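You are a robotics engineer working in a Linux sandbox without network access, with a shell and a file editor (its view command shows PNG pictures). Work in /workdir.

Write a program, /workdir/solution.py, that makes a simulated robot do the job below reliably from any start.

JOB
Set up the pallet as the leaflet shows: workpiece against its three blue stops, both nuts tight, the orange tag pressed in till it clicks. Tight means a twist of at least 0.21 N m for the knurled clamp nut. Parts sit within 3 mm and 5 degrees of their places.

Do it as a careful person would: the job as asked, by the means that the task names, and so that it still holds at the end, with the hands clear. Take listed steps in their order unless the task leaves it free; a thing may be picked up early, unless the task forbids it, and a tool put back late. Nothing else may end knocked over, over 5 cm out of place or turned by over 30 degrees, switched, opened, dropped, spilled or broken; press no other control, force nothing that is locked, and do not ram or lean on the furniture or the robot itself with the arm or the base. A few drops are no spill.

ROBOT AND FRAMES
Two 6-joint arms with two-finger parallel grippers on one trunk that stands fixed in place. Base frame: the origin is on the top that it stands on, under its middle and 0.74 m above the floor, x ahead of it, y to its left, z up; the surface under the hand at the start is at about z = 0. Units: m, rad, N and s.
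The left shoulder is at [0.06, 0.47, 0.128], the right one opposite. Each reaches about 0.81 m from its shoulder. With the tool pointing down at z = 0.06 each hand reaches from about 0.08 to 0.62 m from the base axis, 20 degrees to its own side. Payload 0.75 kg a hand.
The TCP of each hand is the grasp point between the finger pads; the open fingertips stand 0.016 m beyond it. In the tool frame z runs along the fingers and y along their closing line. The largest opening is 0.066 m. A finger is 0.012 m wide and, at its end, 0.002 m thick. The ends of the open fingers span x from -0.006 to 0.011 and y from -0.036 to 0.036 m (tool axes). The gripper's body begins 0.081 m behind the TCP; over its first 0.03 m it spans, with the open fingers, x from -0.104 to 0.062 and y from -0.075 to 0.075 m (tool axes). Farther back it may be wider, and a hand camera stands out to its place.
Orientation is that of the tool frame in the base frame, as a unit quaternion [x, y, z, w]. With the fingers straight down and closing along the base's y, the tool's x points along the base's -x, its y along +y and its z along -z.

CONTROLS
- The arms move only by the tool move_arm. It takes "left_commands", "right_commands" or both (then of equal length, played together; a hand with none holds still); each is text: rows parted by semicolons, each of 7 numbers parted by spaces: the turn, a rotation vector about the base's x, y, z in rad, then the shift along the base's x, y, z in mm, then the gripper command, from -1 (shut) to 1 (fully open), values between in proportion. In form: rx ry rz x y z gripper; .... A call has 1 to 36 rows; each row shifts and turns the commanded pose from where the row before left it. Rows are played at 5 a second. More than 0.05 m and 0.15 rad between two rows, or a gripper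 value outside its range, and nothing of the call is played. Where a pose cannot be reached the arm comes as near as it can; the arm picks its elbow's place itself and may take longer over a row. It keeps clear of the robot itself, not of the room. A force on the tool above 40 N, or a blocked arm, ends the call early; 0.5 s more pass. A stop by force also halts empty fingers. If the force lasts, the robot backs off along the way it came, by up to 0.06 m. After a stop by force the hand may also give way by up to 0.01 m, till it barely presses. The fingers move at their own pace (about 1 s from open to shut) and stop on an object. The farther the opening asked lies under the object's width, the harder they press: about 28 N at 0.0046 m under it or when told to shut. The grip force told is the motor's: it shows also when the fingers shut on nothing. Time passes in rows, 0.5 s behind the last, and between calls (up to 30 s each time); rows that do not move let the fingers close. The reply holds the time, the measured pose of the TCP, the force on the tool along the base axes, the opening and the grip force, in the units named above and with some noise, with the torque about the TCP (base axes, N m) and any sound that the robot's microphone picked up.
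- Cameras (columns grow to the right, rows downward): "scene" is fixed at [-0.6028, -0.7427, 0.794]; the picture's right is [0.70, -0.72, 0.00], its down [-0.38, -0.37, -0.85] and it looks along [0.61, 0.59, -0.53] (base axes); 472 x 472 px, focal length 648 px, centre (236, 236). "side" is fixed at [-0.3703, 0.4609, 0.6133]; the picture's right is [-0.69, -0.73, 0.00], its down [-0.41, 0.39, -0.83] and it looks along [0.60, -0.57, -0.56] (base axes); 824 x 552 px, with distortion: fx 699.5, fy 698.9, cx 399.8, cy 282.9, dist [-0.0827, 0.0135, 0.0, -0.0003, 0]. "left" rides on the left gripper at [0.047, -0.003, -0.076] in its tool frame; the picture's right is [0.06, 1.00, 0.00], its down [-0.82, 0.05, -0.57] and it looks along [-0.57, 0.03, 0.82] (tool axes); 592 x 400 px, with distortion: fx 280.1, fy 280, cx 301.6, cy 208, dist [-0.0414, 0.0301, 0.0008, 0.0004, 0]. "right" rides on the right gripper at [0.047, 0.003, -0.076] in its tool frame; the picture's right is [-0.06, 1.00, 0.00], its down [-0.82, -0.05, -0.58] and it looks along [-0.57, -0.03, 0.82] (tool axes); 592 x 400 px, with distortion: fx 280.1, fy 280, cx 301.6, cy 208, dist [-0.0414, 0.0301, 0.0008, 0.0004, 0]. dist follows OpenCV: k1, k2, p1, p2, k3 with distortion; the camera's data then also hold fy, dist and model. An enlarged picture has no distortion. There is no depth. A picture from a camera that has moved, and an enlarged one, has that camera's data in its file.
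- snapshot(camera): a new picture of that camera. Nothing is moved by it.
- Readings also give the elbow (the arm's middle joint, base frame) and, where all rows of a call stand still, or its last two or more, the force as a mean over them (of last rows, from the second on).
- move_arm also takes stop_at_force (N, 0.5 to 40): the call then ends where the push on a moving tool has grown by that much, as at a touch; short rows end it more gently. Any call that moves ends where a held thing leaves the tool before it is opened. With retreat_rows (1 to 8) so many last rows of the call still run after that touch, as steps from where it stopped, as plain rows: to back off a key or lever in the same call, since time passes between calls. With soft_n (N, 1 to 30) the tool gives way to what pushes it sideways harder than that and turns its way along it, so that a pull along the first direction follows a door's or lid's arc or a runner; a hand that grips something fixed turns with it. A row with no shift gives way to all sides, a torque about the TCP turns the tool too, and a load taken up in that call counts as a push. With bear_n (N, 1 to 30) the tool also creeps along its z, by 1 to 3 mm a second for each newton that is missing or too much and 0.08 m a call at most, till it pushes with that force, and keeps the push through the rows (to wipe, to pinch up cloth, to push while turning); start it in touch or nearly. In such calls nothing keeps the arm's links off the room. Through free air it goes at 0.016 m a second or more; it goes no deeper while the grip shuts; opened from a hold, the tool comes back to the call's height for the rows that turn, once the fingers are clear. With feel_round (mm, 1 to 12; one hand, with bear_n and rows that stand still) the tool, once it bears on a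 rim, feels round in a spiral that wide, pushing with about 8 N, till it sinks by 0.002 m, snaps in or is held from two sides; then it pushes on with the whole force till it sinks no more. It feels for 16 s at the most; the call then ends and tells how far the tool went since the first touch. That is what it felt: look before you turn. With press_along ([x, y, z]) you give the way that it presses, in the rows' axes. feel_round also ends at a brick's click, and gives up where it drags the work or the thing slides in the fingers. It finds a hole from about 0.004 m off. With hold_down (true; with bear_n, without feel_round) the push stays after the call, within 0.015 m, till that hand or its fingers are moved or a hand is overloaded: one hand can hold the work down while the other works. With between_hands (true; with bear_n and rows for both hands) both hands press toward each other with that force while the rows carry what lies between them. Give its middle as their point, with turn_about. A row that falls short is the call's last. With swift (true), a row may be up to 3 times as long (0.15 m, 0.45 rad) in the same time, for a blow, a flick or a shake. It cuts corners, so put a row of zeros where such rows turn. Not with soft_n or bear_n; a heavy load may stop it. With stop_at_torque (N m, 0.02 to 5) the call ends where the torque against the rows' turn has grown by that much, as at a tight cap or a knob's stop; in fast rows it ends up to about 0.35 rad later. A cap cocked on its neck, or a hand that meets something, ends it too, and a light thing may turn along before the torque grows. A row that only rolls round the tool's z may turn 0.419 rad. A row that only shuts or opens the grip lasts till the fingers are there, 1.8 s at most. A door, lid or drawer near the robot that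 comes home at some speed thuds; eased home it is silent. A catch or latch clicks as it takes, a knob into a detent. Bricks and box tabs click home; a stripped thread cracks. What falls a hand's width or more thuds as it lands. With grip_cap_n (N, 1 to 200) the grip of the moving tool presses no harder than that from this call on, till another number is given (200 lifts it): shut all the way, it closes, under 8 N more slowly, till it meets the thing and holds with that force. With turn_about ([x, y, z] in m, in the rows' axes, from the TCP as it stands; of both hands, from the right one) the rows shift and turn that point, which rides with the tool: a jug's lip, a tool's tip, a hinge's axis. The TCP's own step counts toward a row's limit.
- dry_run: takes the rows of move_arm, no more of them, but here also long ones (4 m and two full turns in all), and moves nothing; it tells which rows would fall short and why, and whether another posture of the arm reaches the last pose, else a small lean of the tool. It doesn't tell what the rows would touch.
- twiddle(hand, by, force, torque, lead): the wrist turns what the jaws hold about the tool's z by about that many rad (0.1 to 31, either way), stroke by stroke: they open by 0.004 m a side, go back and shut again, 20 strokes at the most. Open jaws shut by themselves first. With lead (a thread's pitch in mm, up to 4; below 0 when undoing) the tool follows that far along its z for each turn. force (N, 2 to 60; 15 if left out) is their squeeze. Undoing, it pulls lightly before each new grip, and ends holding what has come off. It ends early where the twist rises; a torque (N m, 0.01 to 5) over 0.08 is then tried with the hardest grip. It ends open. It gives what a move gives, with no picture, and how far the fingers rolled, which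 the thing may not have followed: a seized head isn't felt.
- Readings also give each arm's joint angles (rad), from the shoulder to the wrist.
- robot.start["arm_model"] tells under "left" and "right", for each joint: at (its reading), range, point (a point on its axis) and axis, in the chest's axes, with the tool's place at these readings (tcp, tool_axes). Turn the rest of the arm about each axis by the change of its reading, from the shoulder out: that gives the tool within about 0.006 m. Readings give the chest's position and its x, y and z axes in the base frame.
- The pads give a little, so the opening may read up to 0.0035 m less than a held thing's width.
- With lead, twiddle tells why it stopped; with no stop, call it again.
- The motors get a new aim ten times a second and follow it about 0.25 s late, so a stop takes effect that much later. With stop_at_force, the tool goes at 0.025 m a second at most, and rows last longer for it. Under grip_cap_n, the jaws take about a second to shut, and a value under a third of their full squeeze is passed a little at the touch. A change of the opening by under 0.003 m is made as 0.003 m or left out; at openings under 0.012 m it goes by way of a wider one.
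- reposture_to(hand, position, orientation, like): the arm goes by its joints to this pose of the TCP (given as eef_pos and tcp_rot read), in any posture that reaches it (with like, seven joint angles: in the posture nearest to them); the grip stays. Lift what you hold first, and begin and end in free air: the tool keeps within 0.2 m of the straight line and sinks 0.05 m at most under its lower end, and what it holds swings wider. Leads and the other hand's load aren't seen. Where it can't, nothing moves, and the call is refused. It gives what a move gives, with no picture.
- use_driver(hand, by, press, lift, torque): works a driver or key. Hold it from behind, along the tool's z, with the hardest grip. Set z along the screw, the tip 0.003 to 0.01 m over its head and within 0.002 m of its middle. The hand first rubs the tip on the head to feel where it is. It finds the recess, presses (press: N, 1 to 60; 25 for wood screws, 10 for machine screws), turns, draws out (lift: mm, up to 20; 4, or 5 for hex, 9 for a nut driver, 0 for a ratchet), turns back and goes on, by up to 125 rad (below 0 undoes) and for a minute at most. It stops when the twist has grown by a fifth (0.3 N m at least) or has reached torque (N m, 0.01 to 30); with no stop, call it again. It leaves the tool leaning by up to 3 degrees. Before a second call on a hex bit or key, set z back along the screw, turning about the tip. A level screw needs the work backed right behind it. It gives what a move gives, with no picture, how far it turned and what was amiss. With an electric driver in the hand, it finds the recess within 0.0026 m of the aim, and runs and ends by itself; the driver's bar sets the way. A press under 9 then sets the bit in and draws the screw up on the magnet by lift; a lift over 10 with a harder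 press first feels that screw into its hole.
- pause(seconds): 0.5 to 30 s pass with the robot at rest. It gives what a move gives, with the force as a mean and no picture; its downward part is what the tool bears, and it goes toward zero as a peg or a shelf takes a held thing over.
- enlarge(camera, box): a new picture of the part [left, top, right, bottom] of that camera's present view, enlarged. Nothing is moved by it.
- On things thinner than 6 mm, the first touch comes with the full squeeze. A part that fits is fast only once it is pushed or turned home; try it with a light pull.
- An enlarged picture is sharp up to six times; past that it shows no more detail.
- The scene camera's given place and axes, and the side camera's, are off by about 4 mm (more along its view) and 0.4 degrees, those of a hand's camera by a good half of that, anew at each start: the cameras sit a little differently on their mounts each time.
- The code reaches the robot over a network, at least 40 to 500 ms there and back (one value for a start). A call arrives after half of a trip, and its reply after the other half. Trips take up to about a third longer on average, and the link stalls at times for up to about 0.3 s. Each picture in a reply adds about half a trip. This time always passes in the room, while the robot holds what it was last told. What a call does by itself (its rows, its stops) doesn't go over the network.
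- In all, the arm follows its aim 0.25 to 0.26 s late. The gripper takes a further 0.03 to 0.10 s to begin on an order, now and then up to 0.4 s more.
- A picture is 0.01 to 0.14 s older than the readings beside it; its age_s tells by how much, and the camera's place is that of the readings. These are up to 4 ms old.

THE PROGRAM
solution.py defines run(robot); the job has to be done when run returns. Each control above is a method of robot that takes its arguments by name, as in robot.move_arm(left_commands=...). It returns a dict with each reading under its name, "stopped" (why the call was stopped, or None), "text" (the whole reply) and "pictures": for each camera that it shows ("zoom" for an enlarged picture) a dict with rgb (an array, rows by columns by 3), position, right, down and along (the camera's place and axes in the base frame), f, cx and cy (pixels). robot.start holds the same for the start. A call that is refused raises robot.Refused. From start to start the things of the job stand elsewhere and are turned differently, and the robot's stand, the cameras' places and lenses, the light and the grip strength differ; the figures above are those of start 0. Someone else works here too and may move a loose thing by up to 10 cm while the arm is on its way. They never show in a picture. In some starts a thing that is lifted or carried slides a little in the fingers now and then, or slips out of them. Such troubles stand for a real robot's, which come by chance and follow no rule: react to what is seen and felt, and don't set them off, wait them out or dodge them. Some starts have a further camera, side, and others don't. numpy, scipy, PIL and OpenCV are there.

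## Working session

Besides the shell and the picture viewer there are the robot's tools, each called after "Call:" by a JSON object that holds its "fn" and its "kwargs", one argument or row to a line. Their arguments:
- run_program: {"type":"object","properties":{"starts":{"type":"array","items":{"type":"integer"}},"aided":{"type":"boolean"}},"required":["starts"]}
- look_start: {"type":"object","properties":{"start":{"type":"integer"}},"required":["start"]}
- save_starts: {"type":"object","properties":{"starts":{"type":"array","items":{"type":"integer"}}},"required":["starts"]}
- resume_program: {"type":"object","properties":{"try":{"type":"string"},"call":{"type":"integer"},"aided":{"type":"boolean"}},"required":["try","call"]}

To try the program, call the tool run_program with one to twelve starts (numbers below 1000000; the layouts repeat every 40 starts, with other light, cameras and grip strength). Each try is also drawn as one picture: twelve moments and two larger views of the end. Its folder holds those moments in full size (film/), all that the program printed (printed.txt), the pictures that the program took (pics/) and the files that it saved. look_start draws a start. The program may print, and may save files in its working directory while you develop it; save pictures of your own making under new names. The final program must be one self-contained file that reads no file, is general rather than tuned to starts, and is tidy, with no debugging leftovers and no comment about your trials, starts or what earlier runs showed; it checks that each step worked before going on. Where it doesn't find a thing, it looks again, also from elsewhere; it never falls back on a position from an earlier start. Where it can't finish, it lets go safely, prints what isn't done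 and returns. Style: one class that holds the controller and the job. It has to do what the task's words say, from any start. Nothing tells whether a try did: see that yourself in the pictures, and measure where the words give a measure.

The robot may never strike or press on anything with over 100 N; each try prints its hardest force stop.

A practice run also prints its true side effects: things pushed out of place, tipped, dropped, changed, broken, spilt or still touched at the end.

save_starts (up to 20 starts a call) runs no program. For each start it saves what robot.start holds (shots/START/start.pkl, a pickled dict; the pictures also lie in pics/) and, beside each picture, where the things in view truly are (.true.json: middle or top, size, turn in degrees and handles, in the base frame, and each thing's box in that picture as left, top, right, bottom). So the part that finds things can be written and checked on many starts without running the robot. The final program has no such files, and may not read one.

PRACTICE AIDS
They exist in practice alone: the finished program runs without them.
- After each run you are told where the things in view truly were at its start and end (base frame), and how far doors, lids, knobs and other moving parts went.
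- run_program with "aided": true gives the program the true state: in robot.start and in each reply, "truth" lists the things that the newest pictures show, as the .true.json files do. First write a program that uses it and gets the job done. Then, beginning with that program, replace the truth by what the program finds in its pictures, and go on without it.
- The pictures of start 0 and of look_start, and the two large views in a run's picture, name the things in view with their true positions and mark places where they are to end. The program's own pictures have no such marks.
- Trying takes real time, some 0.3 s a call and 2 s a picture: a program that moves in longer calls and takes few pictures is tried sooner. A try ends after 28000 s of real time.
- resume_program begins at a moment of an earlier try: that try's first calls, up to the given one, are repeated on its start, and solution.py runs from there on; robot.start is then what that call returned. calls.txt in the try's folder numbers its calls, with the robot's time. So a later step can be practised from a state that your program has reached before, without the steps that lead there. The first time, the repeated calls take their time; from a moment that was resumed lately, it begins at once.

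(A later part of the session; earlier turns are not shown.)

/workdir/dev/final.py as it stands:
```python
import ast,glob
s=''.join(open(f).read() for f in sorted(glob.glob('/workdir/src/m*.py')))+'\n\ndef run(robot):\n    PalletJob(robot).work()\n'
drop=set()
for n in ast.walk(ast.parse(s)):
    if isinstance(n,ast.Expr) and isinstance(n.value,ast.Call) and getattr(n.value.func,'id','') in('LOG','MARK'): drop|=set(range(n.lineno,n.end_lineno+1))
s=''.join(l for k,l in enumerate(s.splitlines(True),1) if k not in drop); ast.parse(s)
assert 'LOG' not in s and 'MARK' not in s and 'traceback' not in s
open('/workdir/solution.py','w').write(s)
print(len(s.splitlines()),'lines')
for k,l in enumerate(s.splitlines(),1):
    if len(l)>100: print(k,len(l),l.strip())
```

```bash
cd /workdir; python3 dev/final.py; wc -l src/*.py
```

```text
2067 lines
663 104 return climb(lambda tries: match(model, tries, views, labels)[0], guesses, spread, rounds, crowd)[0]
676 102 fields.append(gaussian_filter(runs / (abs(runs) + 0.025 ** 2) * (view.labels != HIDDEN), 1.5))
808 102 found = Record(model=model, pose=view.pose @ shift(position[:, 0]) @ turn(rotation[:, 0]))
862 101 return shape("leaflet", [easel], [mark(TABLE, strip, 0) for strip in strips], 10.0, colour=METAL)
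954 101 rays = np.c_[(pixels - view.centre) / view.focal, np.ones(len(pixels))] @ view.pose[:3, :3].T
955 101 depth = (dice.uniform(*heights, len(rays)) - view.pose[2, 3]) / np.minimum(rays[:, 2], -1e-3)
961 101 points = points[distance_to(thing.model.pieces, carry(inverse(thing.pose), points)) > margin]
1014 107 pieces = pieces[1:] * (not model.flat) + [face for face in model.marks if face.colour != TABLE]
1033 101 part = Record(model=model, pose=seek(model, guess, spread * free / 3, views, labels, 4, 100))
1071 101 part = examine(model, shift(place) @ model.rests, [0.2] * 3 + [model.radius / 5] * 3,
1087 101 fit(views, [part], [(part, part.pose, stiffness([0.05] * 3 + [4] * 3))], things, (8, 5, 3, 2, 2))
1288 103 self.send(arm, list(arm.command @ about(Z, np.r_[angles[1:], angle, angle])), 0.418, **options)
1302 103 detour = self.dice.normal((0, -drawn_in, drawn_in - 0.25, 0, 0.1, 0), 0.15) * (attempt > 3)
1304 106 timing = shares if attempt < 30 else np.clip(2 * shares - self.dice.integers(2, size=6), 0, 1)
1314 103 ends = [norm(tools[:, :3, 3] - tools[k, :3, 3], axis=1) / 5 + room[k] for k in (0, -1)]
1315 104 if room[-1] > -1 and np.all(room > np.minimum(np.minimum(*ends), 18 - attempt / 7) - 3):
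1369 105 worth = ((abs(across) < 0.95) & (down > -0.66) & (down < np.where(abs(across) < 0.2, 0.2, -0.26))
1402 101 fits = part.support > max(0.35 if part.model.colour == METAL else 0.45, 0.1 - part.agreement)
1432 101 found = [(view, seen.pose) for view in views if (seen := pallet_in(view, self.pallet_model))]
1484 101 amiss = len(showing) > 1 and agreement(part, showing, [v.labels for v in showing]) < -0.2
1488 102 if doubted and doubted.model.name in self.missing() and traced(doubted, views, self.things()):
1528 105 hand, as_read = gripping_hand(width), forward(arm.plain, joints_for(arm.links, tools[index]))
1545 107 return np.mean([self.rate(arm, self.pallet.pose @ shift(offset) @ tools, widths, part, spare=spare)
1560 101 DETOUR_COST + 2 * angle_between(grasps.poses[:, :3, 2], -Z))
1576 101 cost[norm(links[0][:, None] - links[1][:, :, None], axis=-1).min(axis=(1, 2)) < 130] = np.inf
1579 113 self.things(giver.held), 30.0).min() > 25 for arm, grasp in zip(arms, grasps)):
1615 110 width=model.grasps.widths[k], cost=taking[k] + placing[arm.name][k],
1642 108 tools = raised(tools, np.maximum(lowest(model, part.pose) + 1.5 - lowest(hand_shape(20), tools), 0))
1661 105 costs = self.rate_places(arm, step, raised(places, 1.5) @ inverse(arm.hold), arm.width, arm.held)
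1678 107 room = self.free_room(arm, tool[None], gripping_hand(width), self.surroundings(arm, part), 12.0)[0]
1696 103 part.pose = seek(part.model, part.pose, np.repeat([0.05, 6], 3), [view], [view.labels])
1728 104 swings = pivot @ about(Y, sorted(np.arange(-90, 91, 10) * DEG, key=abs)) @ inverse(pivot) @ hold
1732 103 found = seek(part.model, arm.tool @ swings, np.repeat([0.03, 4], 3), [view], [view.labels])
1797 101 tools = pose(about(Z, spots[:, 2])[:, :3, :3] @ low[:3, :3], at_height(spots[:, :2], height))
1876 101 loose = [1e-3, 1e-3, 0.05, 2, 2, 0.3] if part.model.flat else [0.01, 0.01, 1e-3, 0.1, 0.1, 3]
1922 105 free = np.min([self.free_room(arm, raised(tools, -lower), hand_shape(40), self.things(part), 5.0)
1925 103 return max(np.split(tools[free], np.nonzero(np.diff(np.nonzero(free)[0]) > 1)[0] + 1), key=len)
1949 102 part.pose = raised(part.pose, -min(THREAD_LEAD * turned_by, max(self.height_of(step), 0)))
   201 src/m1_geom.py
   178 src/m2_shapes.py
   137 src/m3_things.py
   297 src/m4_sight.py
   118 src/m5_room.py
   189 src/m6_find.py
   403 src/m8_job.py
   565 src/m9_steps.py
  2088 total
```

```bash
cd /workdir && cp -r src /tmp/src_ctx11a && cat src/m1_geom.py src/m2_shapes.py
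```

```text
"""Set up a grid pallet as its leaflet shows, with two arms and their hand cameras.

Lengths are in millimetres and angles in radians. Poses are 4 x 4 matrices; most helpers also
take stacks of them.
"""
from contextlib import suppress
from functools import lru_cache
from types import SimpleNamespace as Record

import cv2
import numpy as np
from scipy.ndimage import gaussian_filter
from scipy.optimize import least_squares
from scipy.spatial import ConvexHull
from scipy.spatial.transform import Rotation

DEG = np.pi / 180
X, Y, Z = np.eye(3)
norm = np.linalg.norm
Mishap = RuntimeError  # something did not go as it was meant to; the step may be tried again


# ---------------------------------------------------------------- poses

def pose(rotation, position):
    shape = np.broadcast_shapes(np.shape(rotation)[:-2], np.shape(position)[:-1])
    result = np.tile(np.eye(4), shape + (1, 1))
    result[..., :3, :3], result[..., :3, 3] = rotation, position
    return result


def shift(vector):
    return pose(np.eye(3), vector)


def turn(vector):
    rotation = Rotation.from_rotvec(np.reshape(vector, (-1, 3))).as_matrix()
    return pose(rotation.reshape(np.shape(vector) + (3,)), np.zeros(3))


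def about(axis, angle):
    return turn(np.multiply.outer(angle, axis))


def along(axis, length):
    return shift(np.multiply.outer(length, axis))


def inverse(frame):
    back = np.swapaxes(frame[..., :3, :3], -1, -2)
    return pose(back, -(back @ frame[..., :3, 3:])[..., 0])


def carry(frame, points):
    """One point or rows of points, taken from the frame's axes into the outer ones."""
    if np.ndim(points) == 1:
        return frame[..., :3, :3] @ points + frame[..., :3, 3]
    return points @ np.swapaxes(frame[..., :3, :3], -1, -2) + frame[..., None, :3, 3]


def nudged(frame, step):
    """The frame, turned about its origin by step[:3] and shifted by step[3:], in outer axes."""
    return pose(turn(step[..., :3])[..., :3, :3] @ frame[..., :3, :3],
                frame[..., :3, 3] + step[..., 3:])


def step_between(start, end):
    """The step for which nudged(start, step) is end."""
    rotation = end[..., :3, :3] @ np.swapaxes(start[..., :3, :3], -1, -2)
    vector = Rotation.from_matrix(rotation.reshape(-1, 3, 3)).as_rotvec()
    return np.concatenate([vector.reshape(rotation.shape[:-1]),
                           end[..., :3, 3] - start[..., :3, 3]], axis=-1)


def resembles(frame, others, angle=20 * DEG, distance=120):
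    """Whether poses are roughly the same."""
    step = step_between(frame, others)
    return (norm(step[..., :3], axis=-1) < angle) & (norm(step[..., 3:], axis=-1) < distance)


def raised(frame, height):
    return along(Z, height) @ frame


def backed(tool, length):
    return tool @ along(Z, -np.asarray(length))


def unit(vector):
    return vector / (norm(vector, axis=-1, keepdims=True) + 1e-12)


def angle_between(a, b):
    return np.arctan2(norm(np.cross(a, b), axis=-1), np.sum(a * b, axis=-1))


def swung(frame, direction):
    """The frame, turned about its origin the shortest way till its z runs in the direction."""
    axis = frame[:3, 2]
    return nudged(frame, np.r_[unit(np.cross(axis, direction)) * angle_between(axis, direction),
                               0, 0, 0])


def levelled(frame, height):
    return raised(swung(frame, Z), height - frame[2, 3])


def straight(start, end, count):
    """Poses evenly spread from one to the other, both included."""
    return nudged(start, np.outer(np.linspace(0, 1, count), step_between(start, end)))


def tool_pose(position, yaw, lean=0.0):
    """Fingers down and the camera looking toward yaw; a lean above 0 lifts the camera."""
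    return shift(position) @ about(Z, yaw) @ about(Y, np.pi + np.asarray(lean))


def grid(*ranges):
    """All combinations of the given values, one to a row."""
    return np.stack(np.meshgrid(*ranges, indexing="ij"), axis=-1).reshape(-1, len(ranges))


# ---------------------------------------------------------------- the arms

ELBOW_OFFSET, UPPER_ARM, FOREARM, WRIST_TO_TCP = 59.55, 300.0, 300.0, 199.8
JOINT_STIFFNESS = np.array([43, 265, 227, 10, 37, 10]) * 1000.0
FAULT_SPREAD = np.repeat([0.015, 0.05, 0.003, 3.5, 0.002, 1.7], 3)


def linkage(mirror, faults=np.zeros(18)):
    """An arm whose six joints, base and camera mount are off by the faults."""
    return Record(mirror=mirror, offsets=faults[..., :6],
                  base=nudged(shift([60, -470 * mirror, 128]), faults[..., 6:12]),
                  mount=nudged(np.eye(4), faults[..., 12:18]))


def link_poses(links, joints):
    """Poses of the upper arm, the forearm, the wrist and the tool."""
    waist, shoulder, elbow, roll, pitch, spin = np.moveaxis(joints + links.offsets, -1, 0)
    upper = links.base @ about(Z, links.mirror * waist) @ about(Y, shoulder)
    fore = upper @ shift([ELBOW_OFFSET, 0, UPPER_ARM]) @ about(Y, elbow)
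    wrist = fore @ along(Z, FOREARM) @ about(Z, links.mirror * roll) @ about(Y, pitch)
    return upper, fore, wrist, wrist @ about(Z, links.mirror * spin) @ along(Z, WRIST_TO_TCP)


def forward(links, joints):
    return link_poses(links, joints)[3]


def joints_for(links, tool):
    """Joint angles for a tool pose, elbow up and wrist bent down; a far pose stretches the arm."""
    tool = inverse(links.base) @ tool
    wrist = tool[..., :3, 3] - tool[..., :3, 2] * WRIST_TO_TCP
    upper, bend = np.hypot(ELBOW_OFFSET, UPPER_ARM), np.arctan2(ELBOW_OFFSET, UPPER_ARM)
    reach = np.clip(norm(wrist, axis=-1), 50, upper + FOREARM - 0.1)
    waist = np.arctan2(wrist[..., 1], wrist[..., 0])
    shoulder = (np.arctan2(norm(wrist[..., :2], axis=-1), wrist[..., 2]) - bend
                - np.arccos((upper ** 2 + reach ** 2 - FOREARM ** 2) / (2 * upper * reach)))
    elbow = np.pi + bend - np.arccos((upper ** 2 + FOREARM ** 2 - reach ** 2)
                                     / (2 * upper * FOREARM))
    rest = about(Y, -shoulder - elbow) @ about(Z, -waist) @ tool
    return np.stack([links.mirror * waist, shoulder, elbow,
                     links.mirror * np.arctan2(rest[..., 1, 2], rest[..., 0, 2]),
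                     np.arccos(np.clip(rest[..., 2, 2], -1, 1)),
                     links.mirror * np.arctan2(rest[..., 2, 1], -rest[..., 2, 0])],
                    axis=-1) - links.offsets


def aim_for(links, joints, way=0):
    """The pose to command so that the soft joints, turning that way, come to rest as wanted."""
    upper, fore, hand = np.sin(np.cumsum(joints[[1, 2, 4]] + [0.2, -0.2, 0]))
    sag = np.array([0, 12 * upper + 11 * fore + hand, 9 * fore + 3 * hand, 0, 3 * hand, 0])
    friction = np.array([5, 4, 3.5, 1.4, 1.8, 5]) + 0.35 * abs(sag)
    return forward(links, joints + (way * friction - sag) / 1000)


def lead_for(links, joints, force):
    """How far the joints' aims must run ahead for the tool to push with just this force."""
    tools = forward(links, joints + 1e-3 * np.eye(7, 6))
    return (tools[:6, :3, 3] - tools[6, :3, 3]) / 1e-3 @ force / JOINT_STIFFNESS


def calibrate(arms):
    """Gives each arm the linkage that its sightings of the pallet show, and tells the move that
    takes the pallet from where it was assumed to where it truly is."""
    spread = np.r_[FAULT_SPREAD, FAULT_SPREAD, 0, 0, 0.1, 30, 30, 0]
    records = [list(map(np.array, zip(*arm.sightings))) for arm in arms]

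    def misses(scaled):
        values, result = scaled * spread, [scaled]
        for arm, faults, record in zip(arms, values[:36].reshape(2, 18), records):
            arm.links = linkage(arm.links.mirror, faults)
            joints, cameras, weights = record
            errors = step_between(forward(arm.links, joints) @ arm.links.mount @ arm.lens,
                                  nudged(np.eye(4), values[36:]) @ cameras)
            result.append(np.einsum("kij,kj->ki", weights, errors).ravel())
        return np.concatenate(result)

    best = least_squares(misses, np.zeros(42), loss="soft_l1", f_scale=2.5, ftol=1e-4).x
    misses(best)
    return nudged(np.eye(4), best[36:] * spread[36:])


# ---------------------------------------------------------------- shapes made of convex pieces

(TABLE, CREAM, METAL, DIM, BLACK, BLUE, RED, GREEN, ORANGE, BROWN, OTHER, HIDDEN, CHROME,
 BARE) = range(14)
CREASE = HIDDEN  # the colour of a line within a face that shows only from close by
EDGE_TRUST = {METAL: 0.4, CREAM: 0.5, OTHER: 0.1, CHROME: 0.7}
SIGHT_LINES = unit(grid(*[np.linspace(-1, 1, 5)] * 3))
SIGHT_LINES = np.unique(SIGHT_LINES[norm(SIGHT_LINES, axis=1) > 0.5].round(4), axis=0)


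def circle(radius, centre=(0, 0), sides=32):
    angles = np.arange(sides) * 2 * np.pi / sides
    return np.c_[np.cos(angles), np.sin(angles)] * radius + centre


def rounded(length, width, radius, centre=(0, 0), sides=20):
    angles = (np.arange(sides) + 0.5) * 2 * np.pi / sides
    ring = np.c_[np.cos(angles), np.sin(angles)]
    return ring * radius + np.sign(ring) * [length / 2 - radius, width / 2 - radius] + centre


def at_height(outline, height):
    return np.c_[outline, np.full(len(outline), height)]


def patch(spans, height=20):
    """Points spread over a rectangle."""
    return at_height(grid(*[np.linspace(*span, 8) for span in spans]), height)


def piece(colour, corners, rough=None):
    """A convex piece. Sight lines and clearances go by its rough corners."""
    rough = np.asarray(corners if rough is None else rough, float)
    centre = (rough.min(axis=0) + rough.max(axis=0)) / 2
    return Record(colour=colour, corners=np.asarray(corners, float), rough=rough, centre=centre,
                  radius=norm(rough - centre, axis=1).max(), trust=EDGE_TRUST.get(colour, 1.0),
                  planes=np.unique(ConvexHull(rough).equations.round(3) + 0.0, axis=0))


def turned(colour, profile, centre=(0, 0)):
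    """A piece from the lathe; the profile lists (radius, height)."""
    fine, rough = (np.vstack([at_height(circle(r, centre, sides), z) for r, z in set(profile)])
                   for sides in (32, 12))
    return piece(colour, fine, rough)


def disc(colour, radius, bottom, top, lower=0.0, upper=0.0):
    """A cylinder whose lower and upper rims are chamfered by so much."""
    return turned(colour, [(radius - lower, bottom), (radius, bottom + lower),
                           (radius, top - upper), (radius - upper, top)])


def slab(colour, outline, bottom, top, lower=0.0, upper=0.0):
    """A prism whose lower and upper rims are chamfered by about so much."""
    inward = (outline.mean(axis=0) - outline) / (np.ptp(outline, axis=0) / 2)
    layers = {(lower, bottom), (0.0, bottom + lower), (0.0, top - upper), (upper, top)}
    return piece(colour, np.vstack([at_height(outline + inward * by, z) for by, z in layers]),
                 np.vstack([at_height(outline, bottom), at_height(outline, top)]))


def box(colour, *spans):
    return piece(colour, grid(*spans))


def mark(colour, outline, height, facing=1, trust=1.0):
    """A patch or the mouth of a hole on a level face; the outline runs counterclockwise."""
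    corners = at_height(outline, height)
    return Record(colour=colour, corners=corners, rough=corners, facing=facing, trust=trust)


def along_lines(starts, ends, spacing):
    """Evenly spread points on lines, and for each the number of its line."""
    counts = np.ceil(norm(ends - starts, axis=1) / spacing).astype(int)
    line = np.repeat(np.arange(len(starts)), counts)
    share = (np.arange(len(line)) - np.repeat(np.cumsum(counts) - counts, counts) + 0.5)
    return starts[line] + (ends - starts)[line] * (share / counts[line])[:, None], line


def hull_edges(corners):
    """Both ends of each edge and the normals of the two faces that meet there."""
    hull = ConvexHull(corners)
    face, slot = np.nonzero(hull.neighbors > np.arange(len(hull.neighbors))[:, None])
    first, second = hull.equations[face, :3], hull.equations[hull.neighbors[face, slot], :3]
    real = np.sum(first * second, axis=1) < 0.9999
    starts, ends = (corners[hull.simplices[face, (slot + k) % 3]] for k in (1, 2))
    return starts[real], ends[real], first[real], second[real]


def edge_table(pieces, marks, spacing):
    """Points that may lie on an outline: they do where just one of their two faces is in view."""
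    rows = []
    for item in pieces + marks:
        if any(item is face for face in marks):
            starts, ends = item.corners, np.roll(item.corners, -1, axis=0)
            first = np.tile(Z * item.facing, (len(starts), 1))
            second, outward = first * 0, np.cross(ends - starts, Z)
        else:
            starts, ends, first, second = hull_edges(item.corners)
            outward = first + second
        points, line = along_lines(starts, ends, spacing)
        length = norm(ends - starts, axis=1) / np.bincount(line)
        rows.append([points, unit(ends - starts)[line], unit(outward)[line], first[line],
                     second[line], np.full(len(line), item.colour), item.trust * length[line]])
    names = "points", "tangents", "outward", "first", "second", "colours", "weights"
    return Record(**dict(zip(names, map(np.concatenate, zip(*rows)))))


def surface_points(corners, count):
    """Points spread over a hull, with their normals and the area that each stands for."""
    hull = ConvexHull(corners)
    a, b, c = np.moveaxis(corners[hull.simplices], 1, 0)
    areas = np.cumsum(norm(np.cross(b - a, c - a), axis=1) / 2)
    index = np.arange(count) + 0.5
    face = np.searchsorted(areas, index / count * areas[-1])
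    u, v = np.sqrt(index * 0.7549 % 1)[:, None], (index * 0.5698 % 1)[:, None]
    points = (1 - u) * a[face] + u * ((1 - v) * b[face] + v * c[face])
    return points, hull.equations[face, :3], np.full(count, areas[-1] / count)


def spot_table(pieces, marks):
    """Coloured spots on a shape, and the area that each shows along each of the sight lines."""
    rows, marks = [], [face for face in marks if face.colour != CREASE]
    for item in pieces:
        if item.colour < OTHER:
            count = int(np.clip(ConvexHull(item.corners).area ** 0.6 * 1.2, 20, 500))
            points, normals, areas = surface_points(item.corners, count)
            for face in marks:
                ring = face.corners[:, :2].astype(np.float32)
                covered = [cv2.pointPolygonTest(ring, (x, y), False) > 0 for x, y, _ in points]
                areas[covered & (abs(points[:, 2] - face.corners[0, 2]) < 0.5)] = 0
            rows.append([points, normals, areas, np.full(count, item.colour)])
    for face in marks:
        if face.colour != OTHER:
            middle = face.corners.mean(axis=0)
            points = middle + 0.6 * (face.corners[::len(face.corners) // 4][:4] - middle)
            area = cv2.contourArea(face.corners[:, :2].astype(np.float32))
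            rows.append([points, np.tile(Z * face.facing, (4, 1)), np.full(4, area),
                         np.full(4, face.colour)])
    points, normals, areas, colours = map(np.concatenate, zip(*rows))
    shown = np.array([areas * np.maximum(normals @ line, 0)
                      * ~shadowed(pieces, line * 1000, points) for line in SIGHT_LINES])
    used = shown.max(axis=0) > 0
    return Record(points=points[used], colours=colours[used], shown=shown[:, used])


def shadowed(pieces, eye, points):
    """Which points have one of the pieces between them and the eye."""
    rays = points - eye
    lengths = norm(rays, axis=1)
    rays = rays / lengths[:, None]
    result = np.zeros(len(points), bool)
    for item in pieces:
        toward = item.centre - eye
        passing = toward @ toward - (rays @ toward) ** 2 < item.radius ** 2
        near = np.nonzero(passing & ~result)[0]
        if len(near):
            slope = rays[near] @ item.planes[:, :3].T + 1e-9
            cross = (-0.2 - item.planes[:, 3] - item.planes[:, :3] @ eye) / slope
            enter = np.where(slope < 0, cross, 0).max(axis=1)
            leave = np.where(slope > 0, cross, np.inf).min(axis=1)
            result[near] = enter < np.minimum(leave, lengths[near] - 1)
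    return result


def shape(name, pieces, marks=(), spacing=1.0, flat=False, **traits):
    """A rigid shape with what is needed to see it and to keep clear of it."""
    marks = list(marks)
    rims = [along_lines(*hull_edges(item.rough)[:2], 7.0)[0] for item in pieces]
    points = np.vstack([item.rough for item in pieces] + rims)
    points = points[np.unique((points / 2.5).round(), axis=0, return_index=True)[1]]
    centre = (points.min(axis=0) + points.max(axis=0)) / 2
    model = Record(name=name, pieces=pieces, marks=marks, points=points, centre=centre, flat=flat,
                   radius=norm(points - centre, axis=1).max(), **traits)
    if spacing:
        model.edges, model.spots = edge_table(pieces, marks, spacing), spot_table(pieces, marks)
    return model
```

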